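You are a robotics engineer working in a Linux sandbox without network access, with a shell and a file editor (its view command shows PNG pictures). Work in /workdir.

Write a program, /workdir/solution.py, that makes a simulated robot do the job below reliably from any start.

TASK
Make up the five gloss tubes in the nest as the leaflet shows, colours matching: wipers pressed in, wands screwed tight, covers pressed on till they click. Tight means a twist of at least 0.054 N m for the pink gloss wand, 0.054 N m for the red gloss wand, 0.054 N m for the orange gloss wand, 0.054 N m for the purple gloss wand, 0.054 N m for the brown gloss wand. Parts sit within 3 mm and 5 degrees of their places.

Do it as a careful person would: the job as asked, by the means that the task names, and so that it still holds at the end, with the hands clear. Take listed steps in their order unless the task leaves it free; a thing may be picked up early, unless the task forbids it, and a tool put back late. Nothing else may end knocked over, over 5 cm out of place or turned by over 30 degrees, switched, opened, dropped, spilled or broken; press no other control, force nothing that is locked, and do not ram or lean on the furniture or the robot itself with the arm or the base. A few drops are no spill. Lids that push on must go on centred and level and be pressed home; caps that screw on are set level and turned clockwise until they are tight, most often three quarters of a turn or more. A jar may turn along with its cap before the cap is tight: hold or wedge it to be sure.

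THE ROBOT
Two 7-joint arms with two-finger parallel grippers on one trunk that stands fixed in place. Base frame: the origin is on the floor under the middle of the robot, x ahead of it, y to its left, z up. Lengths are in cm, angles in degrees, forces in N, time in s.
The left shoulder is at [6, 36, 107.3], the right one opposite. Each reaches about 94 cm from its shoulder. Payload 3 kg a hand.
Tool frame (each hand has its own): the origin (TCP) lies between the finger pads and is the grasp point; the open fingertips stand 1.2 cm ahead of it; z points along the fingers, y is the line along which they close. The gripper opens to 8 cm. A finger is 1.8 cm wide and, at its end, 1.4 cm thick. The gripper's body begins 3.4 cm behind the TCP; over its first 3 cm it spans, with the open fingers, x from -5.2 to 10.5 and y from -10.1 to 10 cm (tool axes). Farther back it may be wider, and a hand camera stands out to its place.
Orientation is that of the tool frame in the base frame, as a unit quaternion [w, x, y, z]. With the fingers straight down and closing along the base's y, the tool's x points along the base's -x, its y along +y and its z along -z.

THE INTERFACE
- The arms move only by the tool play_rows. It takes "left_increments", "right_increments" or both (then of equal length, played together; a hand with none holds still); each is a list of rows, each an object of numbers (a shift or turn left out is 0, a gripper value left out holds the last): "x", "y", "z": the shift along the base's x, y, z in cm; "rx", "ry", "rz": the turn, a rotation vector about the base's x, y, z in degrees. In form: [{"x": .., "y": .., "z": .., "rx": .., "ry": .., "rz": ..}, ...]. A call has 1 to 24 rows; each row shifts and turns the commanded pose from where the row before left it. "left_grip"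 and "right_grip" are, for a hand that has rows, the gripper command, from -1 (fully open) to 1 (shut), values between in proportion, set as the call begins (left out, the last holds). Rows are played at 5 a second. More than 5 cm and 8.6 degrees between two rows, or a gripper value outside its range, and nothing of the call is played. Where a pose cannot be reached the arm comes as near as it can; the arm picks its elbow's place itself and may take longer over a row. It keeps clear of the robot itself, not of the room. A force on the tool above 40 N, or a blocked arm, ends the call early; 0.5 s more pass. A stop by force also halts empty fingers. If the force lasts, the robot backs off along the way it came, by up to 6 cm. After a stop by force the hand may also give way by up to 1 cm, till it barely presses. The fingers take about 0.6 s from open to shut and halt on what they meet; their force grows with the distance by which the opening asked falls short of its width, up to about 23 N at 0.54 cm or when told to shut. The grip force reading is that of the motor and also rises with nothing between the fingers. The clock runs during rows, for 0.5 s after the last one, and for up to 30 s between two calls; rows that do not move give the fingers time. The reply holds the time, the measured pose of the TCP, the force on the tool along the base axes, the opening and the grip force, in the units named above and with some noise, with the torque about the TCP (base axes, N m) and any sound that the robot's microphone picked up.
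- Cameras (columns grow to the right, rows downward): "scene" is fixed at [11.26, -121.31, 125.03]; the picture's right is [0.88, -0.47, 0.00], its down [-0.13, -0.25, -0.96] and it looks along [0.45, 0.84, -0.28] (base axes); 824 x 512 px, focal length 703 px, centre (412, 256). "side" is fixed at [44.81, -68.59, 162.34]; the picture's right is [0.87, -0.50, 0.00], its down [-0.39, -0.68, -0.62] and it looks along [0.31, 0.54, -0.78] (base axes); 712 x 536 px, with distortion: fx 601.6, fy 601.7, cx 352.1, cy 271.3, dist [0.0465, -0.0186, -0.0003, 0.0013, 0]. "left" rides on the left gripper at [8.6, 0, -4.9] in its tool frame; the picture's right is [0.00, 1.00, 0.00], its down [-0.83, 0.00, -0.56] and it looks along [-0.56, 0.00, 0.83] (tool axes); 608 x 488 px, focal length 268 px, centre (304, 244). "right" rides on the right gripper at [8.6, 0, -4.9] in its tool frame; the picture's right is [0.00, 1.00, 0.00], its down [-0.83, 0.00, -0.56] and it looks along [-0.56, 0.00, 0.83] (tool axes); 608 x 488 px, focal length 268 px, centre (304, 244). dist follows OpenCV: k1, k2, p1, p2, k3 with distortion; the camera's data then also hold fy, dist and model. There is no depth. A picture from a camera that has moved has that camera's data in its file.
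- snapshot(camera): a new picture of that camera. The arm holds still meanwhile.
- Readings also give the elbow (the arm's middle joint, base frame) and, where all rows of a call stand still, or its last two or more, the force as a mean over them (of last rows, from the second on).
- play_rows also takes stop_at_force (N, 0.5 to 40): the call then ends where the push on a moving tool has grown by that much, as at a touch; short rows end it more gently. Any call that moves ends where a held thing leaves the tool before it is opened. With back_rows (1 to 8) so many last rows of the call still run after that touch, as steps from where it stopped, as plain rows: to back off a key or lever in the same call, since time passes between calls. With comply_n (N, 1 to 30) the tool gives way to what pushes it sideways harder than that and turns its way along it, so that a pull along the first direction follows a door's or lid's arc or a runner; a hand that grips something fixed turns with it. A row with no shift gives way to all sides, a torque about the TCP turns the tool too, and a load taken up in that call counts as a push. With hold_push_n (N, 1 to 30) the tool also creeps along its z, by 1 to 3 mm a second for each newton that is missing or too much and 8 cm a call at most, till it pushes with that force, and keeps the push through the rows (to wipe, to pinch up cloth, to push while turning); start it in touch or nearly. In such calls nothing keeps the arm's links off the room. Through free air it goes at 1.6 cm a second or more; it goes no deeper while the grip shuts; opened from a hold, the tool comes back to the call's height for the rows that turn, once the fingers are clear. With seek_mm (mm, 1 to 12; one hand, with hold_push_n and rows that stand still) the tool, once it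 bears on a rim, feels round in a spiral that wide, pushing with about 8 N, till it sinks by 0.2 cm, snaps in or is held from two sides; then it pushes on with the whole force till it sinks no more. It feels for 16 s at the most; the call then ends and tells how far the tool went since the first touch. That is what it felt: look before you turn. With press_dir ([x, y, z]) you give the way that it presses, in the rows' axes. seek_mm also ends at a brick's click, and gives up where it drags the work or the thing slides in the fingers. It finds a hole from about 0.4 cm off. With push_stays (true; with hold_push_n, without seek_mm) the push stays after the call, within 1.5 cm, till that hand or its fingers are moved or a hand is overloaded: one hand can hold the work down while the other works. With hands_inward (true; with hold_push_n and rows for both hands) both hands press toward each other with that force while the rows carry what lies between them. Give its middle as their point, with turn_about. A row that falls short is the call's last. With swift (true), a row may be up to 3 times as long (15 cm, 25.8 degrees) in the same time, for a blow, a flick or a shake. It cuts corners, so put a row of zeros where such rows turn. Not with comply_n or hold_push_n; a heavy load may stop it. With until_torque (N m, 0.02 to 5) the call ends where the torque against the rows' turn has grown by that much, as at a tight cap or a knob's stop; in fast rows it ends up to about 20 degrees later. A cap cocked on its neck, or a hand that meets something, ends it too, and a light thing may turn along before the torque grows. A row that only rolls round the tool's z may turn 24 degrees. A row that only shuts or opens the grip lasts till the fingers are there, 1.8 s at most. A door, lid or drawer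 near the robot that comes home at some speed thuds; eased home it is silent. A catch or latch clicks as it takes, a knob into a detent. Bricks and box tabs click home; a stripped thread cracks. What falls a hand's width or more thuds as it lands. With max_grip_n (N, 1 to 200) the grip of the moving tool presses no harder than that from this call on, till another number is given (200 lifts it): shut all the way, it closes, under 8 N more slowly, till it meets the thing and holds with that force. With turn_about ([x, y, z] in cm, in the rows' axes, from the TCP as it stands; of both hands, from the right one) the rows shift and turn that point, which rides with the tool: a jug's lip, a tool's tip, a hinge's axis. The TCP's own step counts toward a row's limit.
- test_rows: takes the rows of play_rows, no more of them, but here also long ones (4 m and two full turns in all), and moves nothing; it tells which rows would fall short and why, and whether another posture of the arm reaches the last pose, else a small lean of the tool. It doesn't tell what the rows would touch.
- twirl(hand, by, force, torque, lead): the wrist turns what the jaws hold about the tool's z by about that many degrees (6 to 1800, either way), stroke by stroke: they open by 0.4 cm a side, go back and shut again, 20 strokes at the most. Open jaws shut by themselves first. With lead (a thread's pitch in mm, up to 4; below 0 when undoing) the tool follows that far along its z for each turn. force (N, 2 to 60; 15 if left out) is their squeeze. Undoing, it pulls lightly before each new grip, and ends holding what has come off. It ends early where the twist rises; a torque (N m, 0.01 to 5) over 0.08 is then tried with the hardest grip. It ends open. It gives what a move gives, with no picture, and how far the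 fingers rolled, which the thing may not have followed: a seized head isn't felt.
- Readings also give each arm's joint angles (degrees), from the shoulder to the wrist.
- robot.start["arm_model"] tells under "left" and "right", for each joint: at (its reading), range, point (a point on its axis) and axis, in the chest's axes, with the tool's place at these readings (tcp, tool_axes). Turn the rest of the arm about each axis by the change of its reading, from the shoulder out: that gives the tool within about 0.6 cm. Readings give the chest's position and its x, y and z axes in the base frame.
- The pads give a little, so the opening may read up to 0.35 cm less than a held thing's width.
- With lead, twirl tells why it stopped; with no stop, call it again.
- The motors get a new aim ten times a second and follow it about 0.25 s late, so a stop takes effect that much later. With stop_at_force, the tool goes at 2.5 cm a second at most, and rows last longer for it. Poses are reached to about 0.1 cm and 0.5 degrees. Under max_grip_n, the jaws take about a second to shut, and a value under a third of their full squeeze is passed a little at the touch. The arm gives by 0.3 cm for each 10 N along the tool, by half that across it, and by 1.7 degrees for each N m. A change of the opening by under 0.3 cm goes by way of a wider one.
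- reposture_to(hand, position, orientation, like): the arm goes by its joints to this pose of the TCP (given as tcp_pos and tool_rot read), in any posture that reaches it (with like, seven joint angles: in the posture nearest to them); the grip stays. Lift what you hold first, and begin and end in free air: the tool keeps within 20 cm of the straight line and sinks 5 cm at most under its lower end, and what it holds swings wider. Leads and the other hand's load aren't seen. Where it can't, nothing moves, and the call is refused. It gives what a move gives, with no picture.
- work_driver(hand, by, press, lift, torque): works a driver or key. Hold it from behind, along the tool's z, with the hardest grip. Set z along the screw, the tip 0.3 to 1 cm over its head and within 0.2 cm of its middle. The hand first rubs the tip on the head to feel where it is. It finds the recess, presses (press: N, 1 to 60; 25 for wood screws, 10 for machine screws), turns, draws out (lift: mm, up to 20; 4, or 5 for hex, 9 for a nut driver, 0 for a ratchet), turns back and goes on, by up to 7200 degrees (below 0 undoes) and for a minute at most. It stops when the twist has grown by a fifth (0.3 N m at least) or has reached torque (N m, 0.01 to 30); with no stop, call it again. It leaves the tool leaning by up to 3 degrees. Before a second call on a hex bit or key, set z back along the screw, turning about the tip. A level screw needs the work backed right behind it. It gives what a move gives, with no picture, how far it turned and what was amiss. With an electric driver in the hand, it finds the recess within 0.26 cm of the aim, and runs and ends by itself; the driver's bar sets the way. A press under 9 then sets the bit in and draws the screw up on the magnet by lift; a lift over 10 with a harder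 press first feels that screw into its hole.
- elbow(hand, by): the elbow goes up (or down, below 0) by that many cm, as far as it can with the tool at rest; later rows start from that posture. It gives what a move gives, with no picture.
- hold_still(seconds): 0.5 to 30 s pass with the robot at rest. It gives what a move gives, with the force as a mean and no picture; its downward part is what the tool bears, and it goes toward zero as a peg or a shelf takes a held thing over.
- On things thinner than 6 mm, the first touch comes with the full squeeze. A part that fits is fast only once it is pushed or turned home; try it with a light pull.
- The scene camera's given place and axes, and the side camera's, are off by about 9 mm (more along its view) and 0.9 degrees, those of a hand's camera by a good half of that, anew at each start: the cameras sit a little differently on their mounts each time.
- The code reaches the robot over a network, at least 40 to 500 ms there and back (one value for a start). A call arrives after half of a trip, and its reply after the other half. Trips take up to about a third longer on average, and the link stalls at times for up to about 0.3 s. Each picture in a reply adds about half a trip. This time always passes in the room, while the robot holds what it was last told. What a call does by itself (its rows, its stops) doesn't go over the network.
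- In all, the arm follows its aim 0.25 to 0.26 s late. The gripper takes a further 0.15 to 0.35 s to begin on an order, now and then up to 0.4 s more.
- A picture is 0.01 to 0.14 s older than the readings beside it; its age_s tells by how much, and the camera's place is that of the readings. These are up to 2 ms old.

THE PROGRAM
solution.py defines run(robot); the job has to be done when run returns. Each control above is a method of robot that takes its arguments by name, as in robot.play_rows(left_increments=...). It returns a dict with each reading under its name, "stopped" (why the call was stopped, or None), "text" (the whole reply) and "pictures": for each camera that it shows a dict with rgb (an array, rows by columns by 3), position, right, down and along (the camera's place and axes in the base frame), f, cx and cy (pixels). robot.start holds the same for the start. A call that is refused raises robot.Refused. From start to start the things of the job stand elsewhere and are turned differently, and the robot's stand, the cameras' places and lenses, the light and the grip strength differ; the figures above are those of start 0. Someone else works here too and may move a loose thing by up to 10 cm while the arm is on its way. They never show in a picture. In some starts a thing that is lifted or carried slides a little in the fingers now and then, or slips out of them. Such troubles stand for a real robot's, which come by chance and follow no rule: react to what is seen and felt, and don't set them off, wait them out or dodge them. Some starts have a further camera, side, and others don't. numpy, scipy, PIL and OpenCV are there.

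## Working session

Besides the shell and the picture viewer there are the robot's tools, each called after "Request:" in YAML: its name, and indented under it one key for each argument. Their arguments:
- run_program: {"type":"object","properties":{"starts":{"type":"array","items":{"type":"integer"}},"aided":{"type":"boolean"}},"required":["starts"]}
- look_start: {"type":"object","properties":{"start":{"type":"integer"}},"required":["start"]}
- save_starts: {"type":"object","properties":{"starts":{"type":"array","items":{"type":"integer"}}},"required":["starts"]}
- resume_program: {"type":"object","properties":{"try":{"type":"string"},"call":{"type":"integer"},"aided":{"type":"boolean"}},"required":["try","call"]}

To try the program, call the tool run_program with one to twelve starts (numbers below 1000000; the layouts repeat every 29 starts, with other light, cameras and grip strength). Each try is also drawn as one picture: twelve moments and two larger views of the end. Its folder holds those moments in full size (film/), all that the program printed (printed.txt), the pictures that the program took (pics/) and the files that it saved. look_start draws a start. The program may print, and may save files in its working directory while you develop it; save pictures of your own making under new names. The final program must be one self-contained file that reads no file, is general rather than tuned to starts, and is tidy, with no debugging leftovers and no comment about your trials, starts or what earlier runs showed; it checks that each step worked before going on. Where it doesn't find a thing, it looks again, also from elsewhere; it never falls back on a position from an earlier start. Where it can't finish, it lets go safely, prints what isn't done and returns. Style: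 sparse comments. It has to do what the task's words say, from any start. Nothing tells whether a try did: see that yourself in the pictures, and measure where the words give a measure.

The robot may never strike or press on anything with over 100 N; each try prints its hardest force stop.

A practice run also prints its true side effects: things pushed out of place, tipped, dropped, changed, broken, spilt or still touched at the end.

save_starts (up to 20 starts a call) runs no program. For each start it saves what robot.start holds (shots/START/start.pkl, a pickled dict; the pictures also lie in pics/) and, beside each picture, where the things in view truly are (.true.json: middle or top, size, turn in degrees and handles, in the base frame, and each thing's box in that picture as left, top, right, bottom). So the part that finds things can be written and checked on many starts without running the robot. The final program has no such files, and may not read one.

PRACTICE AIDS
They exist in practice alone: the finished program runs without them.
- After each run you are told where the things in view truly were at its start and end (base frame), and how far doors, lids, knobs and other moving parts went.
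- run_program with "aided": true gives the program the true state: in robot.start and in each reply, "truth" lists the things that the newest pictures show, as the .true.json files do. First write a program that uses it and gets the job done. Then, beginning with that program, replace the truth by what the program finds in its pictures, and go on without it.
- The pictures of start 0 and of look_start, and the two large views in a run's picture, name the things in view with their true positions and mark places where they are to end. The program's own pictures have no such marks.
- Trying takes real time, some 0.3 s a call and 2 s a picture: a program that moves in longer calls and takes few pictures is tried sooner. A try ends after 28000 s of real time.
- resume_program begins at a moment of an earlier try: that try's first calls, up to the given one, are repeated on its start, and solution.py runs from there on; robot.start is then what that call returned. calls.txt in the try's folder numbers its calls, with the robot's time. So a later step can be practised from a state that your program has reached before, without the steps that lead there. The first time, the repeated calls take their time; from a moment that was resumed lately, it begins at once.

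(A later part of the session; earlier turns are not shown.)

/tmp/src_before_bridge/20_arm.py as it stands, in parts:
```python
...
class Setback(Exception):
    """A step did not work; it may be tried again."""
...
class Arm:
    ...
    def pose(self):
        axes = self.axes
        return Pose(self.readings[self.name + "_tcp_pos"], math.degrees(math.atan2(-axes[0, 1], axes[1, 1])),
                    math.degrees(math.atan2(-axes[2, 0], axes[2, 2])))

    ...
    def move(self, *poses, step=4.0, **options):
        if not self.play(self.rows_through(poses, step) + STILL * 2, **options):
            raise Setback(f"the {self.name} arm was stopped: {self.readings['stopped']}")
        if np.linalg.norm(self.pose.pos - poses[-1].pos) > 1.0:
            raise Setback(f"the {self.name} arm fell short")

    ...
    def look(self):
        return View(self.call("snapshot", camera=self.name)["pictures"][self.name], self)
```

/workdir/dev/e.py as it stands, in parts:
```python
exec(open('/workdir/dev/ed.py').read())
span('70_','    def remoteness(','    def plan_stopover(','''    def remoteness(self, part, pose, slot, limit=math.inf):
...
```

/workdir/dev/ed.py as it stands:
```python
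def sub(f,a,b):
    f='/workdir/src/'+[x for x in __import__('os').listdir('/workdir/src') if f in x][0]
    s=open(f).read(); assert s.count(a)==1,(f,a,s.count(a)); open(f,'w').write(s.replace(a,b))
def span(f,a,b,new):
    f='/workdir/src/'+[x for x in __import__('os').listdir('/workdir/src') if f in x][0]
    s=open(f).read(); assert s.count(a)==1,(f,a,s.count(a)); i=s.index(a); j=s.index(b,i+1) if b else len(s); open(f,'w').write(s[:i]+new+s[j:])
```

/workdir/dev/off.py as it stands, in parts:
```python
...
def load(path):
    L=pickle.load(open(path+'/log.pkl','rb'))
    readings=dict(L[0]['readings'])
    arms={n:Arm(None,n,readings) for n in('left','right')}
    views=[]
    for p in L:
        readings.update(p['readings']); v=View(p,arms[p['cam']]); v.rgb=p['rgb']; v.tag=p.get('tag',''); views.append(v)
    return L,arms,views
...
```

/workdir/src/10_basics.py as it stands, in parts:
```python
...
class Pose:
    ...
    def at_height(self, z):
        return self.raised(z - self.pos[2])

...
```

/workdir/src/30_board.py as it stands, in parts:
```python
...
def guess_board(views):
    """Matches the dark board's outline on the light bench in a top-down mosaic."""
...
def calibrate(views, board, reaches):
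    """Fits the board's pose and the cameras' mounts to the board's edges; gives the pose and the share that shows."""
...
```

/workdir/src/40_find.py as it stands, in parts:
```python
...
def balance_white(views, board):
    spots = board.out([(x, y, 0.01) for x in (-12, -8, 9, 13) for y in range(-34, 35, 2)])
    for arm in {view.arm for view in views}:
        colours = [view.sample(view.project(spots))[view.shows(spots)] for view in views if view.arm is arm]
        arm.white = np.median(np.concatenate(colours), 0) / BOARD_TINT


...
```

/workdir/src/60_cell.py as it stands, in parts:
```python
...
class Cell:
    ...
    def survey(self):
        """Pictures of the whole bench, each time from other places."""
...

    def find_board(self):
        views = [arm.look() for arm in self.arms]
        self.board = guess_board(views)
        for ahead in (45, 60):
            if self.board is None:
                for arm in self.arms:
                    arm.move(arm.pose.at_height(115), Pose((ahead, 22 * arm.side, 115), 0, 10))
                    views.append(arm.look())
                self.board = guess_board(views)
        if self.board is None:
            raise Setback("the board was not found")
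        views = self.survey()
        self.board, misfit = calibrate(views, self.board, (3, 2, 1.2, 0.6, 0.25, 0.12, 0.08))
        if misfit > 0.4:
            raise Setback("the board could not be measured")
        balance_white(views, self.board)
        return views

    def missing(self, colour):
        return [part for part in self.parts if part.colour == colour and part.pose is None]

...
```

```bash
cd /workdir && python3 - <<'E'
exec(open('/workdir/dev/ed.py').read())
span('60_cell','    def find_board(self):','    def missing(self','''    def find_board(self):
        """Finds the board from high up, then measures it from nearby; gives the near pictures."""
        far = [arm.look() for arm in self.arms]
        for ahead in (42, 52, 62):
            for arm in reversed(self.arms):
                arm.move(arm.pose.at_height(112), Pose((ahead, 22 * arm.side, 112), 0, 10))
                far.append(arm.look())
            self.board = guess_board(far)
            if self.board:
                near = self.survey()
                self.board, share = calibrate(near, guess_board(far + near) or self.board, (3, 2, 1.2, 0.6, 0.25, 0.12, 0.08))
                if share > 0.75:
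                    balance_white(near, self.board)
                    return near
                for arm in self.arms:
                    arm.mount = np.zeros(6)
        raise Setback("the board was not found")

''')
E
cat src/50_plan.py; python3 - <<'E'
import glob,pickle
for d in sorted(glob.glob('/workdir/shots/*/start.pkl')):
    s=pickle.load(open(d,'rb')); print(d.split('/')[-2],s['left_tcp_pos'],s['left_tool_rot'],s['right_tcp_pos'],s['right_tool_rot'])
E
```

```text
# ---------------------------------------------------------------- choosing grasps

@dataclass
class Plan:
    cost: float
    arm: Arm
    held: Pose  # the part in the tool's frame
    source: Pose  # the part's poses, written with the tool's yaw
    target: Pose
    opening: float
    skew: float = 0.0  # the poses are turned by this much from the true ones
    way: np.ndarray = None  # the level shift from the grasp to where the hand can rise

    @property
    def tools(self):
        return self.source.carrier(self.held), self.target.carrier(self.held)


def facings(kind, pose):
    """The same pose, written with each yaw at which the fingers can close on the part."""
    if not pose.plumb:
        return [pose, Pose(pose.pos, pose.yaw + 180, -pose.lean)]
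    return [Pose(pose.pos, pose.yaw + turn, pose.lean) for turn in range(0, 360, kind.facets)]


def facing_like(kind, pose, yaw):
    return min(facings(kind, pose), key=lambda facing: abs(wrap(facing.yaw - yaw)))


def skewed(kind, pose, skew):
    """The pose as jaws at that angle take it: turned about its grip or, end to end, about its middle."""
    pivot = pose.out((kind.length / 2 if skew == 90 else kind.grip) * UP)
    return Pose(Pose(pivot, pose.yaw + skew, pose.lean).out(-kind.grip * UP), pose.yaw + skew, pose.lean)


def breadth(kind, skew):
    """The room that a lying part takes between jaws at that angle."""
    sine, cosine = math.sin(math.radians(abs(skew))), math.cos(math.radians(skew))
    return min((kind.width + 1.8 * sine) / cosine, kind.width * cosine + kind.length * sine)


def holds(kind, lean):
    """Ways to hold a part that leans so, with their costs: mid-pad, near a corner, or by the fingertips."""
    grip = kind.length - kind.grip if abs(lean) > 150 and kind is not WAND else kind.grip
    spots = [(0, 0, kind.pad)] + [(0.8, across, max(kind.pad + 0.1, 0.65)) for across in (0.4, -0.4)]
    if kind is not WIPER and lean % 180 == 0:
        spots += [(3 + abs(across), across, 1.25) for across in (0, 0.4, -0.4)]
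    for tool_lean in (0, 10, -10, 20, -20, 28, -28, 36, -36, 45, -45, 54):
        slant = wrap(lean - tool_lean)
        for cost, across, ahead in spots:
            yield cost, Pose(Pose((across, 0, -ahead), 0, slant).out(-grip * UP), 0, slant)


def way_out(part, tool, opening, obstacles, shelter):
    """The cost and the level shift, square to the jaws, that take hand and part out from under the shelter."""
    corners = part.pose.out(part.kind.corners)
    on_top = part.middle[2] > shelter.pose.pos[2] + shelter.half[2]
    for heading in (0, 180):
        for distance in np.arange(0, 8, 0.7):
            shift = Pose((0, 0, 0), tool.yaw + heading).out((distance, 0, 0))
            cost = crowding(tool.shifted(shift), opening, obstacles) + 2 * distance
            if cost == math.inf:
                break
            part_free = on_top or shelter.distance(corners + shift).min() > 0.2
            if part_free and crowding(tool.shifted(shift), opening, [shelter]) < math.inf:
                return cost, shift
        if not distance:
            break
    return math.inf, None


def best_plan(arms, part, target, opening, at_source, at_target, ceiling):
    """The cheapest way to take the part to the target in one grasp, or None; at_... give a tool's crowding."""
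    kind = part.kind

    def options(arm, poses, held):
        found = []
        for pose in poses:
            tool = pose.carrier(held)
            if abs(tool.lean) < (47 if kind is WIPER else 62) and not arm.is_barred(tool):
                strain = max(arm.strain(tool.at_height(z)) for z in np.linspace(tool.pos[2], ceiling + kind.length + 1, 3))
                found.append((abs(tool.lean) / 12 + (tool.lean / 45) ** 4 + strain, pose))
        return sorted((option for option in found if option[0] < math.inf), key=lambda option: option[0])

    def cheapest(found, held, crowded):
        least, choice = math.inf, None
        for cost, pose in found:
            if cost < least:
                cost += crowded(pose.carrier(held))
                if cost < least:
                    least, choice = cost, pose
        return least, choice

    candidates = []
    sources, targets = facings(kind, part.pose), facings(kind, target)
    for arm, lean in itertools.product(arms, {source.lean for source in sources}):
        for cost, held in holds(kind, lean):
            picks = options(arm, [source for source in sources if source.lean == lean], held)
            places = picks and options(arm, targets, held)
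            if places:
                candidates.append((cost + picks[0][0] + places[0][0], cost, arm, held, picks, places))
    best = Plan(math.inf, None, None, None, None, opening)
    for bound, cost, arm, held, picks, places in sorted(candidates, key=lambda candidate: candidate[0]):
        if bound < best.cost and crowding(ORIGIN, opening, replace(part, pose=held).boxes()) < math.inf:
            pick_cost, source = cheapest(picks, held, at_source)
            place_cost, place = cheapest(places, held, at_target) if source else (math.inf, None)
            if cost + pick_cost + place_cost < best.cost:
                best = Plan(cost + pick_cost + place_cost, arm, held, source, place, opening)
    return best if best.arm else None
0 [54.41, 15.36, 108.35] [0.0, 0.0, 1.0, 0.0] [45.67, -30.1, 108.52] [0.0, 0.0, 1.0, 0.0]
1 [51.81, 11.34, 107.9] [0.0, 0.0, 1.0, 0.0] [51.28, -27.31, 109.79] [0.0, 0.0, 1.0, 0.0]
10 [45.96, 36.76, 109.19] [0.0, 0.0, 1.0, 0.0] [48.02, -6.86, 104.07] [0.0, 0.0, 1.0, 0.0]
11 [61.15, 24.09, 102.45] [0.0, 0.0, 1.0, 0.0] [55.12, -24.69, 111.22] [0.0, 0.0, 1.0, 0.0]
12 [46.78, 22.21, 111.31] [0.0, 0.0, 1.0, 0.0] [49.51, -28.51, 107.69] [0.0, 0.0, 1.0, 0.0]
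13 [62.35, 24.49, 102.1] [0.0, 0.0, 1.0, 0.0] [51.46, -27.78, 101.74] [0.0, 0.0, 1.0, 0.0]
14 [54.93, 18.95, 101.03] [0.0, 0.0, 1.0, 0.0] [63.56, -28.09, 109.79] [0.0, 0.0, 1.0, 0.0]
15 [52.35, 15.58, 102.72] [0.0, 0.0, 1.0, 0.0] [56.52, -28.3, 103.08] [0.0, -0.001, 1.0, 0.0]
16 [48.93, 29.67, 110.75] [0.0, 0.0, 1.0, 0.0] [40.54, -6.56, 107.76] [0.0, 0.0, 1.0, 0.0]
17 [65.38, 10.37, 109.05] [0.0, 0.0, 1.0, 0.0] [43.58, -29.71, 104.97] [0.0, 0.0, 1.0, 0.0]
18 [53.66, 20.3, 110.07] [0.0, 0.0, 1.0, 0.0] [55.03, -35.6, 103.07] [0.0, 0.0, 1.0, 0.0]
19 [57.68, 31.02, 101.4] [0.0, 0.0, 1.0, 0.0] [51.82, -19.84, 109.82] [0.0, 0.0, 1.0, 0.0]
2 [62.91, 27.4, 109.02] [0.0, 0.0, 1.0, 0.0] [60.47, -34.62, 106.12] [0.0, 0.0, 1.0, 0.0]
20 [63.95, 12.37, 101.15] [0.0, 0.0, 1.0, 0.0] [47.59, -33.58, 104.59] [0.0, 0.0, 1.0, 0.0]
21 [55.55, 29.24, 109.89] [0.0, 0.0, 1.0, 0.0] [61.75, -24.14, 111.35] [0.0, -0.001, 1.0, 0.0]
22 [49.39, 28.86, 103.06] [0.0, 0.0, 1.0, 0.0] [52.5, -18.21, 111.3] [0.0, 0.0, 1.0, 0.0]
23 [63.44, 25.2, 102.62] [0.0, -0.001, 1.0, 0.0] [49.91, -20.49, 104.87] [0.0, 0.0, 1.0, 0.0]
24 [64.97, 25.48, 110.31] [0.0, 0.0, 1.0, 0.0] [56.63, -27.07, 105.52] [0.0, 0.0, 1.0, 0.0]
25 [40.79, 4.56, 108.34] [0.0, 0.0, 1.0, 0.0] [46.2, -39.04, 108.61] [0.0, 0.0, 1.0, 0.0]
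26 [40.57, 6.3, 107.77] [0.0, 0.0, 1.0, 0.0] [44.61, -38.85, 102.99] [0.0, 0.0, 1.0, 0.0]
27 [62.59, 22.56, 102.35] [0.0, 0.0, 1.0, 0.0] [50.78, -15.96, 108.4] [0.0, 0.0, 1.0, 0.0]
28 [57.78, 14.4, 107.59] [0.0, 0.0, 1.0, 0.0] [53.67, -25.93, 104.21] [0.0, 0.0, 1.0, 0.0]
3 [51.33, 29.64, 107.2] [0.0, 0.0, 1.0, 0.0] [55.94, -22.23, 103.88] [0.0, 0.0, 1.0, 0.0]
4 [62.66, 11.0, 105.02] [0.0, 0.0, 1.0, 0.0] [45.88, -30.41, 110.25] [0.0, 0.0, 1.0, 0.0]
5 [40.84, 4.19, 106.35] [0.0, 0.0, 1.0, 0.0] [42.98, -34.06, 105.66] [0.0, 0.0, 1.0, 0.0]
6 [63.25, 26.93, 107.29] [0.0, 0.0, 1.0, 0.0] [50.54, -11.85, 100.59] [0.0, -0.001, 1.0, 0.0]
7 [65.99, 2.47, 110.21] [0.0, 0.0, 1.0, 0.0] [38.77, -38.17, 102.7] [0.0, 0.0, 1.0, 0.0]
8 [64.38, 20.38, 110.8] [0.0, 0.0, 1.0, 0.0] [46.42, -26.29, 101.46] [0.0, 0.0, 1.0, 0.0]
9 [52.24, 32.75, 102.83] [0.0, 0.0, 1.0, 0.0] [63.07, -15.3, 110.67] [0.0, 0.0, 1.0, 0.0]
```

```bash
cd /workdir && python3 - <<'E'
exec(open('/workdir/dev/ed.py').read())
sub('60_cell','(ahead, 22 * arm.side, 112)','(ahead, 30 * arm.side, 112)')
E
for r in 110 116 108 102; do echo == $r; grep -E "^(=|!)" runs/031_start$r/trace.txt | grep -v "^=measure\|^=press\|^=screw\|MOVED" | tail -n +21 | cut -c1-120 | uniq | head -40; done
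```

```text
== 110
!insert pink tube 0: it slipped out of the fingers
= pink tube [14.67  8.08  1.48] -48 102
!choose 0: no hand can get at it
!FORCED ('drop', 'wiper', 4)
!insert white wiper 4: dropped on purpose
= white wiper [-6.55 23.59  0.48] 102 81
!FORCED ('drop', 'wand', 3)
!insert purple wand 3: dropped on purpose
= purple wand [ -9.01 -21.59   1.23] 115 93
!FORCED ('drop', 'wand', 1)
!insert red wand 1: dropped on purpose
= red wand [ -9.95 -21.58   0.5 ] 0 0
!FORCED ('drop', 'cover', 3)
!insert purple cover 3: dropped on purpose
= purple cover [ -8.85 -26.15   1.09] 278 90
== 116
!FORCED ('drop', 'wiper', 4)
!insert white wiper 4: dropped on purpose
= white wiper [-10.   29.5   1.2] 0 0
!FORCED ('drop', 'wiper', 2)
!insert white wiper 2: dropped on purpose
= white wiper [-1.67  8.39  3.79] 41 81
!insert white wiper 4: it would not go in
= white wiper [10.  29.5  1.2] 0 0
= white wiper [-12.04   7.68   0.49] 52 81
= white wiper [-14.07 -19.23   0.49] 301 81
!pick white wiper: it slipped out of the fingers
= white wiper [-10.01 -30.01   1.15] 0 180
!choose 4: no hand can get at it
!FORCED ('drop', 'wand', 3)
!insert purple wand 3: dropped on purpose
= purple wand [ -5.05 -21.44   0.49] 0 0
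!FORCED ('drop', 'cover', 1)
!insert red cover 1: dropped on purpose
= red cover [10.81  1.18  1.09] 274 90
!choose 1: no hand can get at it
== 108
!FORCED ('drop', 'wiper', 4)
!insert white wiper 4: dropped on purpose
= white wiper [-9.37 26.69  0.01] 0 0
!FORCED ('drop', 'wiper', 3)
!insert white wiper 3: dropped on purpose
= white wiper [-10.11 -29.32   0.49] 277 81
!pick white wiper: the fingers did not close on it
= white wiper [-5.98 24.78  0.49] 284 81
!choose 3: no hand can get at it
!FORCED ('drop', 'wand', 4)
!insert brown wand 4: dropped on purpose
= brown wand [ -0.08 -21.45   0.5 ] 0 0
!FORCED ('drop', 'wand', 1)
!insert red wand 1: dropped on purpose
= red wand [ -9.97 -21.47   0.49] 0 0
!pick brown cover: the fingers did not close on it
= brown cover [  3.58 -39.76  -0.9 ] 0 0
!FORCED ('drop', 'cover', 0)
!insert pink cover 0: dropped on purpose
= pink cover [  7.07 -12.53  -0.  ] 0 0
!choose 0: no hand can get at it
== 102
!FORCED ('drop', 'wiper', 2)
!insert white wiper 2: dropped on purpose
= white wiper [1.57 7.91 3.28] 0 0
!FORCED ('drop', 'wiper', 1)
!insert white wiper 1: dropped on purpose
= white wiper [ 5.  29.5  1.2] 0 0
!choose 1: no hand can get at it
!FORCED ('drop', 'wand', 4)
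!insert brown wand 4: dropped on purpose
= brown wand [  6.74 -14.26   0.84] 68 89
!choose 4: no hand can get at it
!FORCED ('drop', 'cover', 0)
!insert pink cover 0: dropped on purpose
= pink cover [-12.95 -11.88   1.1 ] 9 90
= pink cover [-9.84  4.91  1.08] 223 90
= red cover [ -6.53 -20.79   1.09] 303 90
```

```bash
cd /workdir && python3 - <<'E'
import glob,re,os
n=0
for d in sorted(glob.glob('runs/0*')):
    if d<'runs/013' or not os.path.exists(d+'/trace.txt'): continue
    L=open(d+'/trace.txt').read().splitlines()
    picks=sum(l.startswith('>pick') for l in L)
    if picks<12: continue
    n+=1
    k=0
    for i,l in enumerate(L):
        k+=l.startswith('>pick')
        if l.startswith('!') and 'slipped' in l:
            nx=[x for x in L[i:] if x.startswith('= ')][:1]
            print(d[5:],'pick#',k,l[:32],nx,open(d+'/printed.txt').read().split('fast')[-1][:6])
print(n)
E
```

```text
019_start31 pick# 12 !insert white wiper 1: it slippe ['= white wiper [10.6  -3.27  0.49] 225 81']  31244
019_start32 pick# 3 !pick orange tube: it slipped ou ['= orange tube [-6.71 -8.24  0.04] -16 0']  40424
019_start32 pick# 5 !insert pink tube 0: it slipped  ['= pink tube [1.92 3.21 3.28] -5 0']  40424
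019_start86 pick# 12 !pick white wiper: it slipped ou ['= white wiper None']  44041
028_start11 pick# 3 !insert orange tube 2: it slippe ['= orange tube [ 6.44 14.63  1.13] 110 74']  44444
030_start41 pick# 1 !pick brown tube: it slipped out ['= brown tube [-7.86 15.59  1.02] 159 90']  44444
030_start88 pick# 20 !pick pink cover: it slipped out ['= pink cover [ -8.22 -50.65   0.31] 147 91']  44444
031_start110 pick# 5 !insert pink tube 0: it slipped  ['= pink tube [14.67  8.08  1.48] -48 102']  04444
031_start116 pick# 15 !pick white wiper: it slipped ou ['= white wiper [-10.01 -30.01   1.15] 0 180']  43441
57
```

```bash
cd /workdir && cat dev/t_map.py dev/t_lie.py dev/force2_tail.py dev/t_hand.py; cat dev/hand_data.py | cut -c1-300
```

```text
exec(open('/workdir/dev/off.py').read())
L=Log('028_start19'); i=L.find(sys.argv[1])[0 if 'pick' in sys.argv[1] else -1]; j=L.job(i); p=named(j,'orange cover')
for q in j.parts:
    if q.slot is None and q is not p: q.pose=None
for y in np.arange(-17.5,-26,-1):
    row=''
    for x in np.arange(-16,19,2):
        c=j.board.out((x,y,0.5)); p.pose=Pose((c[0],c[1],j.ground(c)))
        if min(b.distance(p.middle) for b in j.obstacles(p))<1.5: row+='  #'; continue
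        pl=j.plan(p,j.place(2,COVER.seat),2)
        row+=f'{pl.cost:3.0f}' if pl else '  X'
    print(f'{y:6.1f}',row)
exec(open('/workdir/dev/off.py').read())
rng=np.random.default_rng(int(sys.argv[1]))
def sim(j,p,slot):
    line=''
    for k in range(5):
        d=j.plan(p,j.place(slot,p.kind.seat),slot); plan=d or next(filter(None,(j.plan_stopover(p,slot,k) for k in SKEWS)),None)
        if not plan: return line+' NONE'
        a,c=plan.tools; line+=f' {plan.arm.name[0]}({a.lean:.0f}>{c.lean:.0f})'+f"skew{plan.skew}"*bool(plan.skew)
        if d: return line
        t=plan.target; K=p.kind
        if plan.skew==90: t=Pose(Pose(t.out(K.grip*UP),t.yaw-90,t.lean).out(-K.length/2*UP),t.yaw-90,t.lean)
        q=replace(p,pose=t); l=min(K.leans+(90,)*(K is TUBE),key=lambda l:abs(l-abs(q.pose.lean)))*np.sign(q.pose.lean)
        q=q.centred(q.middle,q.pose.yaw,l); p.pose=q.pose.raised(j.board.pos[2]-q.pose.out(K.corners)[:,2].min())
    return line+' LOOP'
for n in range(int(sys.argv[2])):
    s=rng.choice(SURVEYS); j=saved_job(s); level=n%4; kind=KINDS[level]; slot=int(rng.integers(5))
    for i,p in enumerate(j.parts):
        if i//5<level or i//5==level and i%5!=slot: p.slot=i%5; p.pose=j.place(p.slot,p.kind.home); p.fast=True
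    p=j.parts[5*level+slot]; a,b=p.pose.pos,j.place(slot,0).pos
    while True:
        c=a+(b-a)*rng.uniform()+np.r_[rng.normal(size=2)*3,0]; c[2]=j.board.pos[2]+.1
        q=p.centred(c,rng.uniform(0,360),81 if kind is WIPER else 90).pose; q=q.raised(j.ground(c)-q.out(kind.corners)[:,2].min())
        ax=q.out(np.linspace(0,kind.length,9)[:,None]*UP)+.02*UP
        if min(o.distance(ax).min() for o in j.obstacles(p))>(.45 if kind is WIPER else kind.width/2-.05): break
    p.pose=q; t=time.time(); print(s,kind.name,slot,j.board.into(p.middle)[:2].round(),round(wrap(q.yaw)),sim(j,p,slot),f'{time.time()-t:.0f}s',flush=True)
_RNG, _TODO, _DROP = [None], [], [False]
_ins = Job.insert
def _insert(self, part, slot, plan):
    key = next((t for t in _TODO if t[1:] == (part.kind.name, slot)), None)
    if key:
        _TODO.remove(key); _say(f'!FORCED {key}')
        if key[0] == 'drop': _DROP[0] = True
        else:
            a, k, rng = plan.arm, part.kind, _RNG[0]; l = a.held.lean + rng.normal() * 6
            a.held = Pose(Pose(a.held.out(k.grip * UP) + a.pose.axes[2] * rng.uniform(.3, 1), 0, l).out(-k.grip * UP), 0, l)
    return _ins(self, part, slot, plan)
Job.insert = _insert
_play = Arm.play
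def _p(self, rows, width=None, **o):
    if _DROP[0] and self.load and len(rows) > 4:
        _DROP[0] = False; k = int(_RNG[0].integers(0, len(rows) - 3)) * int(_RNG[0].random() < .6)
        if k: _play(self, rows[:k])
        self.load.pose, self.load = None, None
        _play(self, rows[k:k + 4] + STILL, 3.5)
        raise Setback('dropped on purpose')
    return _play(self, rows, width, **o)
Arm.play = _p
_run2 = run
def run(robot):
    rng = _RNG[0] = np.random.default_rng(int(abs(robot.start['left_tcp_pos'][0]) * 100))
    for k, n in (('wiper', 2), ('wand', 2), ('cover', 1)):
        _TODO.extend(('drop', k, int(s)) for s in rng.choice(5, n, replace=False))
    _run2(robot)
exec(open('/workdir/dev/off.py').read()); exec(open('/workdir/dev/hand_data.py').read())
import collections
rng=np.random.default_rng(0); D=collections.defaultdict(list); ims=[];lab=[]
for R in sys.argv[2:]:
  for run,i,vs,p in hand_cases([R]):
        k=p.kind
        if k is WIPER: continue
        for mode in('same','slid'):
            l=p.pose.lean+rng.normal()*5
            h=p.pose if mode=='same' else Pose(Pose(p.pose.out(k.grip*UP)+vs[1].tool.axes[2]*rng.uniform(.2,.8)*(.4 if k is WIPER else 1),0,l).out(-k.grip*UP),0,l)
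            t=time.time(); f,a,b=pose_in_hand(p,h,vs); e=p.pose.into(f.pos)
            D[k.name,mode].append((e[0],e[2],f.lean-p.pose.lean,a,a-b,time.time()-t,np.linalg.norm(f.pos-h.pos)))
            if abs(e[0])>.25 and len(ims)<12: ims.append(crop(vs[1].from_hand(),replace(p,pose=f),105,1.4,(),p.pose.out(UP*p.kind.length*.6))); lab.append(f'{run[9:]} {i} {mode} {e[0]:.2f} {a:.2f} {b:.2f}')
for k in sorted(D): A=np.array(D[k]); print(*k,len(A),*[f'{n} {np.percentile(A[:,c],[0,10,50,90,100])}' for c,n in((0,'x'),(1,'z'),(6,'moved'),(4,'gain'))],round(A[:,5].mean(),2))
if ims: mont(ims,4,1,'/workdir/view/'+sys.argv[1]+'.png',lab)
def hand_cases(runs):
    out=[]
    for run in runs:
        g=Log(run); I=g.find('^insert')
        for i in I:
            if i+1 not in I or g.L[i]['tag']!=g.L[i+1]['tag'] or (run,i)==('017_start72',90): continue
            n,pos,lean=g.L[i]['held']; out.append((run,i,[g.view(i),g.view(i+1)],Part(KIND[n.split()[1]],n.split()[0],Pose(pos,0,lean))))
    return out
```

```bash
cd /workdir && cat src/*.py dev/tail.py > solution.py && python3 -c "import solution"
```

```text
(no output)
```

Request:
run_program:
  starts: [200,201,202,203,204,205,206,207,221,227]

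```text
start 200: the program ran to its end; ended at 2031 s after 977 calls; force stops 0; side effects: none; picture: runs/032_start200/film.png
truly, at the start (base frame, cm): pink gloss tube middle [52.5, 18.3, 79.6], turned 135.0 degrees; red gloss tube middle [40.8, -4.0, 79.6], turned 107.0 degrees; orange gloss tube middle [45.2, -23.6, 79.6], turned -154.0 degrees; purple gloss tube middle [36.8, -9.7, 78.7], turned -52.0 degrees; brown gloss tube middle [47.9, -16.5, 79.6], turned -53.0 degrees; wiper middle [45.5, 13.5, 77.7], turned 90.0 degrees; pink gloss wand middle [60.5, -37.5, 80.2], turned 90.0 degrees; pink cover middle [64.0, -56.9, 76.7], turned -10.0 degrees; wiper middle [50.5, 13.5, 77.7], turned 90.0 degrees; red gloss wand middle [45.5, -37.5, 80.2], turned 90.0 degrees; red cover middle [36.4, -37.8, 76.7], turned -21.0 degrees; wiper middle [55.5, 13.5, 77.7], turned 90.0 degrees; orange gloss wand middle [65.5, -37.5, 80.2], turned 90.0 degrees; orange cover middle [45.2, -54.5, 76.7], turned -51.0 degrees; wiper middle [60.5, 13.5, 77.7], turned 90.0 degrees; purple gloss wand middle [50.5, -37.5, 80.2], turned 90.0 degrees
truly, at the end (base frame, cm): pink gloss tube middle [57.5, -6.0, 80.4], turned 90.0 degrees; red gloss tube middle [57.5, -11.0, 80.4], turned 90.0 degrees; orange gloss tube middle [57.5, -16.0, 80.4], turned -91.0 degrees; purple gloss tube middle [57.5, -21.0, 80.4], turned 0.0 degrees; brown gloss tube middle [57.5, -26.0, 80.4], turned -1.0 degrees; wiper middle [57.5, -16.0, 83.7], turned 89.0 degrees; pink gloss wand middle [57.5, -6.0, 81.2], turned 120.0 degrees; pink cover middle [57.5, -6.0, 84.6], turned 32.0 degrees; wiper middle [57.5, -21.0, 83.7], turned 45.0 degrees; red gloss wand middle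 [57.5, -11.0, 81.2], turned 167.0 degrees; red cover middle [57.5, -11.0, 84.6], turned -80.0 degrees; wiper middle [57.5, -26.0, 83.7], turned 41.0 degrees; orange gloss wand middle [57.5, -16.0, 81.2], turned 151.0 degrees; orange cover middle [57.5, -16.0, 84.6], turned -51.0 degrees; wiper middle [57.5, -11.0, 83.7], turned 89.0 degrees; purple gloss wand middle [57.5, -21.0, 81.2], turned 105.0 degrees
purple cover: the left arm fell short
All five tubes are made up.
fast 44444 cpu 76

start 201: the program ran to its end; ended at 2370 s after 1209 calls; force stops 0; side effects: none; picture: runs/032_start201/film.png
truly, at the start (base frame, cm): pink gloss tube middle [57.4, 30.2, 79.6], turned 167.0 degrees; red gloss tube middle [44.6, 9.1, 79.6], turned 122.0 degrees; orange gloss tube middle [54.4, 40.9, 78.7], turned -47.0 degrees; purple gloss tube middle [45.2, 33.1, 79.6], turned -165.0 degrees; brown gloss tube middle [50.4, -5.9, 79.6], turned 148.0 degrees; wiper middle [50.5, 33.5, 77.7], turned 90.0 degrees; pink gloss wand middle [65.5, -17.5, 80.2], turned 90.0 degrees; pink cover middle [45.9, -6.8, 77.6], turned -32.0 degrees; wiper middle [55.5, 33.5, 77.7], turned 90.0 degrees; red gloss wand middle [50.5, -17.5, 80.2], turned 90.0 degrees; red cover middle [57.5, -30.4, 77.6], turned 160.0 degrees; wiper middle [60.5, 33.5, 77.7], turned 90.0 degrees; orange gloss wand middle [70.5, -17.5, 80.2], turned 90.0 degrees; orange cover middle [71.0, 6.8, 77.6], turned 43.0 degrees; wiper middle [65.5, 33.5, 77.7], turned 90.0 degrees; purple gloss wand middle [55.5, -17.5, 80.2], turned 90.0 degrees
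truly, at the end (base frame, cm): pink gloss tube middle [62.5, 14.0, 80.4], turned 89.0 degrees; red gloss tube middle [62.5, 9.0, 80.4], turned 90.0 degrees; orange gloss tube middle [62.5, 4.0, 80.4], turned -92.0 degrees; purple gloss tube middle [62.5, -1.0, 80.4], turned -179.0 degrees; brown gloss tube middle [62.5, -6.0, 80.4], turned 89.0 degrees; wiper middle [62.5, -6.0, 83.7], turned 91.0 degrees; pink gloss wand middle [62.5, 14.0, 81.2], turned 120.0 degrees; pink cover middle [62.5, 14.0, 84.6], turned -1.0 degrees; wiper middle [49.1, 3.3, 76.4], turned 115.0 degrees; red gloss wand middle [62.5, 9.0, 81.2], turned -180.0 degrees; red cover middle [62.5, 9.0, 84.6], turned -169.0 degrees; wiper middle [62.5, 4.0, 83.7], turned 89.0 degrees; orange gloss wand middle [62.5, 4.0, 81.2], turned 163.0 degrees; orange cover middle [62.5, 4.0, 84.6], turned 133.0 degrees; wiper middle [62.5, 9.0, 83.7], turned 116.0 degrees; purple gloss wand middle [55.5, -17.5, 80.2], turned 90.0 degrees
purple wiper: it slipped out of the fingers
purple wiper: the fingers met something
purple wiper: it would not go in
purple wiper: no hand can get at it
Not done: purple wiper, purple wand, purple cover.
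fast 44414 cpu 123

start 202: the program ran to its end; ended at 1795 s after 966 calls; force stops 0; side effects: none; picture: runs/032_start202/film.png
truly, at the start (base frame, cm): pink gloss tube middle [52.1, 20.1, 79.6], turned -177.0 degrees; red gloss tube middle [65.3, 7.2, 79.6], turned -151.0 degrees; orange gloss tube middle [56.7, 27.0, 79.6], turned 152.0 degrees; purple gloss tube middle [48.6, 28.6, 79.6], turned 160.0 degrees; brown gloss tube middle [35.7, -7.6, 79.6], turned 12.0 degrees; wiper middle [40.5, 23.5, 77.7], turned 90.0 degrees; pink gloss wand middle [55.5, -27.5, 80.2], turned 90.0 degrees; pink cover middle [32.8, -30.8, 76.1], turned -90.0 degrees; wiper middle [45.5, 23.5, 77.7], turned 90.0 degrees; red gloss wand middle [40.5, -27.5, 80.2], turned 90.0 degrees; red cover middle [46.2, -5.7, 77.6], turned -46.0 degrees; wiper middle [50.5, 23.5, 77.7], turned 90.0 degrees; orange gloss wand middle [60.5, -27.5, 80.2], turned 90.0 degrees; orange cover middle [34.5, -43.7, 76.7], turned 177.0 degrees; wiper middle [55.5, 23.5, 77.7], turned 90.0 degrees; purple gloss wand middle [45.5, -27.5, 80.2], turned 90.0 degrees
truly, at the end (base frame, cm): pink gloss tube middle [52.5, 4.0, 80.4], turned 179.0 degrees; red gloss tube middle [52.5, -1.0, 80.4], turned -90.0 degrees; orange gloss tube middle [52.5, -6.0, 80.4], turned 180.0 degrees; purple gloss tube middle [52.5, -11.0, 80.4], turned 89.0 degrees; brown gloss tube middle [52.5, -16.0, 80.4], turned 0.0 degrees; wiper middle [52.5, -6.0, 83.7], turned 88.0 degrees; pink gloss wand middle [52.5, 4.0, 81.2], turned 121.0 degrees; pink cover middle [52.5, 4.0, 84.6], turned -59.0 degrees; wiper middle [52.5, -11.0, 83.7], turned 87.0 degrees; red gloss wand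 middle [52.5, -1.0, 81.2], turned -172.0 degrees; red cover middle [52.5, -1.0, 84.6], turned 31.0 degrees; wiper middle [52.5, -16.0, 83.7], turned 90.0 degrees; orange gloss wand middle [52.5, -6.0, 81.2], turned 170.0 degrees; orange cover middle [52.5, -6.0, 84.6], turned -62.0 degrees; wiper middle [52.5, -1.0, 83.7], turned 87.0 degrees; purple gloss wand middle [52.5, -11.0, 81.2], turned 133.0 degrees
All five tubes are made up.
fast 44444 cpu 95

start 203: the program ran to its end; ended at 1850 s after 1025 calls; force stops 0; side effects: none; picture: runs/032_start203/film.png
truly, at the start (base frame, cm): pink gloss tube middle [64.0, 2.5, 79.6], turned 45.0 degrees; red gloss tube middle [58.9, 27.1, 78.7], turned 9.0 degrees; orange gloss tube middle [52.2, -19.1, 78.7], turned -18.0 degrees; purple gloss tube middle [55.9, -3.7, 79.6], turned -119.0 degrees; brown gloss tube middle [58.2, -12.0, 79.6], turned 124.0 degrees; wiper middle [60.5, 18.5, 77.7], turned 90.0 degrees; pink gloss wand middle [75.5, -32.5, 80.2], turned 90.0 degrees; pink cover middle [90.2, -42.2, 76.1], turned -86.0 degrees; wiper middle [65.5, 18.5, 77.7], turned 90.0 degrees; red gloss wand middle [60.5, -32.5, 80.2], turned 90.0 degrees; red cover middle [83.2, -10.9, 77.6], turned -103.0 degrees; wiper middle [70.5, 18.5, 77.7], turned 90.0 degrees; orange gloss wand middle [80.5, -32.5, 80.2], turned 90.0 degrees; orange cover middle [65.4, -36.3, 77.6], turned -59.0 degrees; wiper middle [75.5, 18.5, 77.7], turned 90.0 degrees; purple gloss wand middle [65.5, -32.5, 80.2], turned 90.0 degrees
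truly, at the end (base frame, cm): pink gloss tube middle [72.5, -0.9, 80.4], turned 0.0 degrees; red gloss tube middle [72.5, -6.0, 80.4], turned -2.0 degrees; orange gloss tube middle [72.6, -10.9, 80.4], turned 0.0 degrees; purple gloss tube middle [72.5, -16.0, 80.4], turned -90.0 degrees; brown gloss tube middle [72.5, -20.9, 80.4], turned 89.0 degrees; wiper middle [72.5, -20.9, 83.7], turned 46.0 degrees; pink gloss wand middle [72.5, -0.9, 81.2], turned 120.0 degrees; pink cover middle [72.5, -0.9, 84.6], turned -76.0 degrees; wiper middle [72.5, -16.0, 83.7], turned 83.0 degrees; red gloss wand middle [72.5, -6.0, 81.2], turned 164.0 degrees; red cover middle [72.5, -6.0, 84.6], turned -178.0 degrees; wiper middle [72.6, -10.9, 83.7], turned 135.0 degrees; orange gloss wand middle [72.6, -10.9, 81.2], turned 149.0 degrees; orange cover middle [72.6, -10.9, 84.6], turned -89.0 degrees; wiper middle [72.5, -6.0, 83.7], turned 87.0 degrees; purple gloss wand middle [72.5, -16.0, 81.2], turned 105.0 degrees
pink cover: the fingers did not close on it
All five tubes are made up.
fast 44444 cpu 84

start 204: the program ran to its end; ended at 1794 s after 980 calls; force stops 0; side effects: none; picture: runs/032_start204/film.png
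truly, at the start (base frame, cm): pink gloss tube middle [74.3, -10.6, 79.6], turned -67.0 degrees; red gloss tube middle [74.9, 15.3, 79.6], turned 99.0 degrees; orange gloss tube middle [46.8, 2.2, 79.6], turned -141.0 degrees; purple gloss tube middle [56.4, 19.6, 79.6], turned -74.0 degrees; brown gloss tube middle [50.4, 10.4, 79.6], turned 18.0 degrees; wiper middle [50.5, 23.5, 77.7], turned 90.0 degrees; pink gloss wand middle [65.5, -27.5, 80.2], turned 90.0 degrees; pink cover middle [52.3, -36.9, 77.6], turned -38.0 degrees; wiper middle [55.5, 23.5, 77.7], turned 90.0 degrees; red gloss wand middle [50.5, -27.5, 80.2], turned 90.0 degrees; red cover middle [55.0, -44.0, 76.7], turned 52.0 degrees; wiper middle [60.5, 23.5, 77.7], turned 90.0 degrees; orange gloss wand middle [70.5, -27.5, 80.2], turned 90.0 degrees; orange cover middle [63.1, -46.7, 76.7], turned 19.0 degrees; wiper middle [65.5, 23.5, 77.7], turned 90.0 degrees; purple gloss wand middle [55.5, -27.5, 80.2], turned 90.0 degrees
truly, at the end (base frame, cm): pink gloss tube middle [62.6, 4.0, 80.4], turned 0.0 degrees; red gloss tube middle [62.6, -1.0, 80.4], turned 0.0 degrees; orange gloss tube middle [62.6, -6.0, 80.4], turned 180.0 degrees; purple gloss tube middle [62.6, -11.0, 80.4], turned -90.0 degrees; brown gloss tube middle [62.5, -16.0, 80.4], turned 0.0 degrees; wiper middle [62.5, -16.0, 83.7], turned 45.0 degrees; pink gloss wand middle [62.6, 4.0, 81.2], turned 105.0 degrees; pink cover middle [62.6, 4.0, 84.6], turned -24.0 degrees; wiper middle [62.6, -11.0, 83.7], turned 87.0 degrees; red gloss wand middle [62.6, -1.0, 81.2], turned 167.0 degrees; red cover middle [62.6, -1.0, 84.6], turned 53.0 degrees; wiper middle [62.6, -6.0, 83.7], turned 90.0 degrees; orange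 gloss wand middle [62.6, -6.0, 81.2], turned 171.0 degrees; orange cover middle [62.6, -6.0, 84.6], turned 63.0 degrees; wiper middle [62.6, -1.0, 83.7], turned 93.0 degrees; purple gloss wand middle [62.6, -11.0, 81.2], turned 120.0 degrees
All five tubes are made up.
fast 44444 cpu 70

start 205: the program ran to its end; ended at 1854 s after 885 calls; force stops 0; side effects: none; picture: runs/032_start205/film.png
truly, at the start (base frame, cm): pink gloss tube middle [61.2, 4.0, 79.6], turned -120.0 degrees; red gloss tube middle [81.3, 15.5, 79.6], turned 165.0 degrees; orange gloss tube middle [61.7, 35.6, 78.7], turned 30.0 degrees; purple gloss tube middle [84.2, 0.6, 79.6], turned 125.0 degrees; brown gloss tube middle [60.8, 12.3, 79.6], turned -116.0 degrees; wiper middle [60.5, 28.5, 77.7], turned 90.0 degrees; pink gloss wand middle [75.5, -22.5, 80.2], turned 90.0 degrees; pink cover middle [57.9, -16.1, 77.6], turned 59.0 degrees; wiper middle [65.5, 28.5, 77.7], turned 90.0 degrees; red gloss wand middle [60.5, -22.5, 80.2], turned 90.0 degrees; red cover middle [61.7, -10.2, 77.6], turned 124.0 degrees; wiper middle [70.5, 28.5, 77.7], turned 90.0 degrees; orange gloss wand middle [80.5, -22.5, 80.2], turned 90.0 degrees; orange cover middle [80.7, -9.1, 77.6], turned 145.0 degrees; wiper middle [75.5, 28.5, 77.7], turned 90.0 degrees; purple gloss wand middle [65.5, -22.5, 80.2], turned 90.0 degrees
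truly, at the end (base frame, cm): pink gloss tube middle [72.5, 9.0, 80.4], turned 180.0 degrees; red gloss tube middle [72.5, 4.1, 80.4], turned 180.0 degrees; orange gloss tube middle [72.5, -0.9, 80.4], turned 0.0 degrees; purple gloss tube middle [72.5, -6.0, 80.4], turned 180.0 degrees; brown gloss tube middle [72.5, -10.9, 80.4], turned -90.0 degrees; wiper middle [72.5, -6.0, 83.7], turned 89.0 degrees; pink gloss wand middle [72.5, 9.0, 81.2], turned 78.0 degrees; pink cover middle [72.5, 9.0, 84.6], turned 45.0 degrees; wiper middle [72.5, -0.9, 83.7], turned 90.0 degrees; red gloss wand middle [72.5, 4.1, 81.2], turned 165.0 degrees; red cover middle [72.5, 4.1, 84.6], turned -178.0 degrees; wiper middle [72.5, 4.1, 83.7], turned 89.0 degrees; orange gloss wand middle [72.5, -0.9, 81.2], turned 150.0 degrees; orange cover middle [72.5, -0.9, 84.6], turned 116.0 degrees; wiper middle [72.5, 9.0, 83.7], turned 133.0 degrees; purple gloss wand middle [72.5, -6.0, 81.2], turned 124.0 degrees
All five tubes are made up.
fast 44444 cpu 69

start 206: the program ran to its end; ended at 2013 s after 1070 calls; force stops 0; side effects: none; picture: runs/032_start206/film.png
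truly, at the start (base frame, cm): pink gloss tube middle [74.3, 13.9, 79.6], turned -85.0 degrees; red gloss tube middle [54.8, 33.2, 78.7], turned 48.0 degrees; orange gloss tube middle [53.2, -14.0, 79.6], turned 69.0 degrees; purple gloss tube middle [46.1, 5.9, 79.6], turned 31.0 degrees; brown gloss tube middle [67.5, 31.4, 78.7], turned 68.0 degrees; wiper middle [50.5, 23.5, 77.7], turned 90.0 degrees; pink gloss wand middle [65.5, -27.5, 80.2], turned 90.0 degrees; pink cover middle [42.3, -21.5, 76.7], turned 32.0 degrees; wiper middle [55.5, 23.5, 77.7], turned 90.0 degrees; red gloss wand middle [50.5, -27.5, 80.2], turned 90.0 degrees; red cover middle [66.2, -31.9, 77.6], turned -80.0 degrees; wiper middle [60.5, 23.5, 77.7], turned 90.0 degrees; orange gloss wand middle [70.5, -27.5, 80.2], turned 90.0 degrees; orange cover middle [55.7, -40.4, 77.6], turned 94.0 degrees; wiper middle [65.5, 23.5, 77.7], turned 90.0 degrees; purple gloss wand middle [55.5, -27.5, 80.2], turned 90.0 degrees
truly, at the end (base frame, cm): pink gloss tube middle [62.5, 4.0, 80.4], turned 180.0 degrees; red gloss tube middle [62.5, -1.0, 80.4], turned 0.0 degrees; orange gloss tube middle [62.5, -6.0, 80.4], turned 0.0 degrees; purple gloss tube middle [62.5, -11.0, 80.4], turned 0.0 degrees; brown gloss tube middle [62.5, -16.0, 80.4], turned 0.0 degrees; wiper middle [62.5, -16.0, 83.7], turned 43.0 degrees; pink gloss wand middle [62.5, 4.0, 81.2], turned 113.0 degrees; pink cover middle [62.5, 4.0, 84.6], turned 137.0 degrees; wiper middle [62.5, -11.0, 83.7], turned 90.0 degrees; red gloss wand middle [62.5, -1.0, 81.2], turned 173.0 degrees; red cover middle [62.5, -1.0, 84.6], turned -92.0 degrees; wiper middle [62.5, -6.0, 83.7], turned 91.0 degrees; orange gloss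 wand middle [62.5, -6.0, 81.2], turned 165.0 degrees; orange cover middle [62.5, -6.0, 84.6], turned 123.0 degrees; wiper middle [62.5, -1.0, 83.7], turned 92.0 degrees; purple gloss wand middle [62.5, -11.0, 81.2], turned 120.0 degrees
purple cover: the fingers did not close on it
All five tubes are made up.
fast 44444 cpu 86

start 207: the program ran to its end; ended at 2165 s after 945 calls; force stops 0; side effects: none; picture: runs/032_start207/film.png
truly, at the start (base frame, cm): pink gloss tube middle [51.9, -16.1, 79.6], turned 131.0 degrees; red gloss tube middle [48.9, -6.8, 79.6], turned -88.0 degrees; orange gloss tube middle [45.1, 12.7, 79.6], turned -99.0 degrees; purple gloss tube middle [52.6, 31.9, 78.7], turned -110.0 degrees; brown gloss tube middle [56.5, -11.0, 79.6], turned -167.0 degrees; wiper middle [50.5, 23.5, 77.7], turned 90.0 degrees; pink gloss wand middle [65.5, -27.5, 80.2], turned 90.0 degrees; pink cover middle [69.7, -8.3, 77.6], turned -10.0 degrees; wiper middle [55.5, 23.5, 77.7], turned 90.0 degrees; red gloss wand middle [50.5, -27.5, 80.2], turned 90.0 degrees; red cover middle [61.9, -45.0, 76.7], turned 115.0 degrees; wiper middle [60.5, 23.5, 77.7], turned 90.0 degrees; orange gloss wand middle [70.5, -27.5, 80.2], turned 90.0 degrees; orange cover middle [77.7, -36.2, 76.7], turned 99.0 degrees; wiper middle [65.5, 23.5, 77.7], turned 90.0 degrees; purple gloss wand middle [55.5, -27.5, 80.2], turned 90.0 degrees
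truly, at the end (base frame, cm): pink gloss tube middle [62.5, 4.0, 80.4], turned 180.0 degrees; red gloss tube middle [62.5, -1.0, 80.4], turned -91.0 degrees; orange gloss tube middle [62.5, -6.0, 80.4], turned -90.0 degrees; purple gloss tube middle [62.5, -11.0, 80.4], turned 179.0 degrees; brown gloss tube middle [62.5, -16.0, 80.4], turned -90.0 degrees; wiper middle [62.5, -16.0, 83.7], turned 47.0 degrees; pink gloss wand middle [62.5, 4.0, 81.2], turned 104.0 degrees; pink cover middle [62.5, 4.0, 84.6], turned -99.0 degrees; wiper middle [62.5, -11.0, 83.7], turned 87.0 degrees; red gloss wand middle [62.5, -1.0, 81.2], turned 165.0 degrees; red cover middle [62.5, -1.0, 84.6], turned 146.0 degrees; wiper middle [62.5, -6.0, 83.7], turned 90.0 degrees; orange gloss wand middle [62.5, -6.0, 81.2], turned 166.0 degrees; orange cover middle [62.5, -6.0, 84.6], turned 175.0 degrees; wiper middle [62.5, -1.0, 83.7], turned 89.0 degrees; purple gloss wand middle [62.5, -11.0, 81.2], turned 119.0 degrees
All five tubes are made up.
fast 44444 cpu 69

start 221: the program ran to its end; ended at 1957 s after 1070 calls; force stops 0; side effects: none; picture: runs/032_start221/film.png
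truly, at the start (base frame, cm): pink gloss tube middle [49.6, 26.1, 78.7], turned 67.0 degrees; red gloss tube middle [53.8, 5.7, 79.6], turned 124.0 degrees; orange gloss tube middle [74.5, 0.6, 78.1], turned 90.0 degrees; purple gloss tube middle [41.8, 13.0, 79.6], turned 50.0 degrees; brown gloss tube middle [38.0, 17.0, 78.7], turned 164.0 degrees; wiper middle [45.5, 18.5, 77.7], turned 90.0 degrees; pink gloss wand middle [60.5, -32.5, 80.2], turned 90.0 degrees; pink cover middle [65.2, -45.5, 77.6], turned 82.0 degrees; wiper middle [50.5, 18.5, 77.7], turned 90.0 degrees; red gloss wand middle [45.5, -32.5, 80.2], turned 90.0 degrees; red cover middle [43.4, -52.3, 76.7], turned -87.0 degrees; wiper middle [55.5, 18.5, 77.7], turned 90.0 degrees; orange gloss wand middle [65.5, -32.5, 80.2], turned 90.0 degrees; orange cover middle [45.3, -47.7, 76.1], turned -180.0 degrees; wiper middle [60.5, 18.5, 77.7], turned 90.0 degrees; purple gloss wand middle [50.5, -32.5, 80.2], turned 90.0 degrees
truly, at the end (base frame, cm): pink gloss tube middle [57.5, -1.0, 80.4], turned -1.0 degrees; red gloss tube middle [57.6, -6.0, 80.4], turned 90.0 degrees; orange gloss tube middle [57.5, -11.0, 80.4], turned 90.0 degrees; purple gloss tube middle [57.5, -16.0, 80.4], turned 0.0 degrees; brown gloss tube middle [57.5, -21.0, 80.4], turned 89.0 degrees; wiper middle [57.5, -16.0, 83.7], turned 90.0 degrees; pink gloss wand middle [57.5, -1.0, 81.2], turned 119.0 degrees; pink cover middle [57.5, -1.0, 84.6], turned 113.0 degrees; wiper middle [57.5, -11.0, 83.7], turned 90.0 degrees; red gloss wand middle [57.6, -6.0, 81.2], turned 165.0 degrees; red cover middle [57.6, -6.0, 84.6], turned -27.0 degrees; wiper middle [57.5, -21.0, 83.7], turned 44.0 degrees; orange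 gloss wand middle [57.5, -11.0, 81.2], turned 166.0 degrees; orange cover middle [57.5, -11.0, 84.6], turned -165.0 degrees; wiper middle [57.6, -6.0, 83.7], turned 91.0 degrees; purple gloss wand middle [57.5, -16.0, 81.2], turned 105.0 degrees
All five tubes are made up.
fast 44444 cpu 112

start 227: the program ran to its end; ended at 1858 s after 901 calls; force stops 0; side effects: none; picture: runs/032_start227/film.png
truly, at the start (base frame, cm): pink gloss tube middle [42.8, -11.6, 78.7], turned 119.0 degrees; red gloss tube middle [62.1, 32.6, 78.7], turned -91.0 degrees; orange gloss tube middle [54.2, -6.5, 79.6], turned 99.0 degrees; purple gloss tube middle [43.1, 22.6, 78.7], turned 66.0 degrees; brown gloss tube middle [71.3, 5.2, 79.6], turned -11.0 degrees; wiper middle [50.5, 23.5, 77.7], turned 90.0 degrees; pink gloss wand middle [65.5, -27.5, 80.2], turned 90.0 degrees; pink cover middle [69.3, -16.3, 77.6], turned -137.0 degrees; wiper middle [55.5, 23.5, 77.7], turned 90.0 degrees; red gloss wand middle [50.5, -27.5, 80.2], turned 90.0 degrees; red cover middle [60.0, -38.8, 77.6], turned 6.0 degrees; wiper middle [60.5, 23.5, 77.7], turned 90.0 degrees; orange gloss wand middle [70.5, -27.5, 80.2], turned 90.0 degrees; orange cover middle [43.5, -42.3, 76.1], turned -42.0 degrees; wiper middle [65.5, 23.5, 77.7], turned 90.0 degrees; purple gloss wand middle [55.5, -27.5, 80.2], turned 90.0 degrees
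truly, at the end (base frame, cm): pink gloss tube middle [62.5, 4.0, 80.4], turned 89.0 degrees; red gloss tube middle [62.5, -1.0, 80.4], turned -90.0 degrees; orange gloss tube middle [62.5, -6.0, 80.4], turned 90.0 degrees; purple gloss tube middle [62.5, -11.0, 80.4], turned 90.0 degrees; brown gloss tube middle [62.5, -16.0, 80.4], turned 0.0 degrees; wiper middle [62.5, -16.0, 83.7], turned 44.0 degrees; pink gloss wand middle [62.5, 4.0, 81.2], turned 105.0 degrees; pink cover middle [62.5, 4.0, 84.6], turned 162.0 degrees; wiper middle [62.5, -11.0, 83.7], turned 88.0 degrees; red gloss wand middle [62.5, -1.0, 81.2], turned 165.0 degrees; red cover middle [62.5, -1.0, 84.6], turned 6.0 degrees; wiper middle [62.5, -6.0, 83.7], turned 91.0 degrees; orange gloss wand middle [62.5, -6.0, 81.2], turned 165.0 degrees; orange cover middle [62.5, -6.0, 84.6], turned 165.0 degrees; wiper middle [62.5, -1.0, 83.7], turned 89.0 degrees; purple gloss wand middle [62.5, -11.0, 81.2], turned 120.0 degrees
All five tubes are made up.
fast 44444 cpu 70
```

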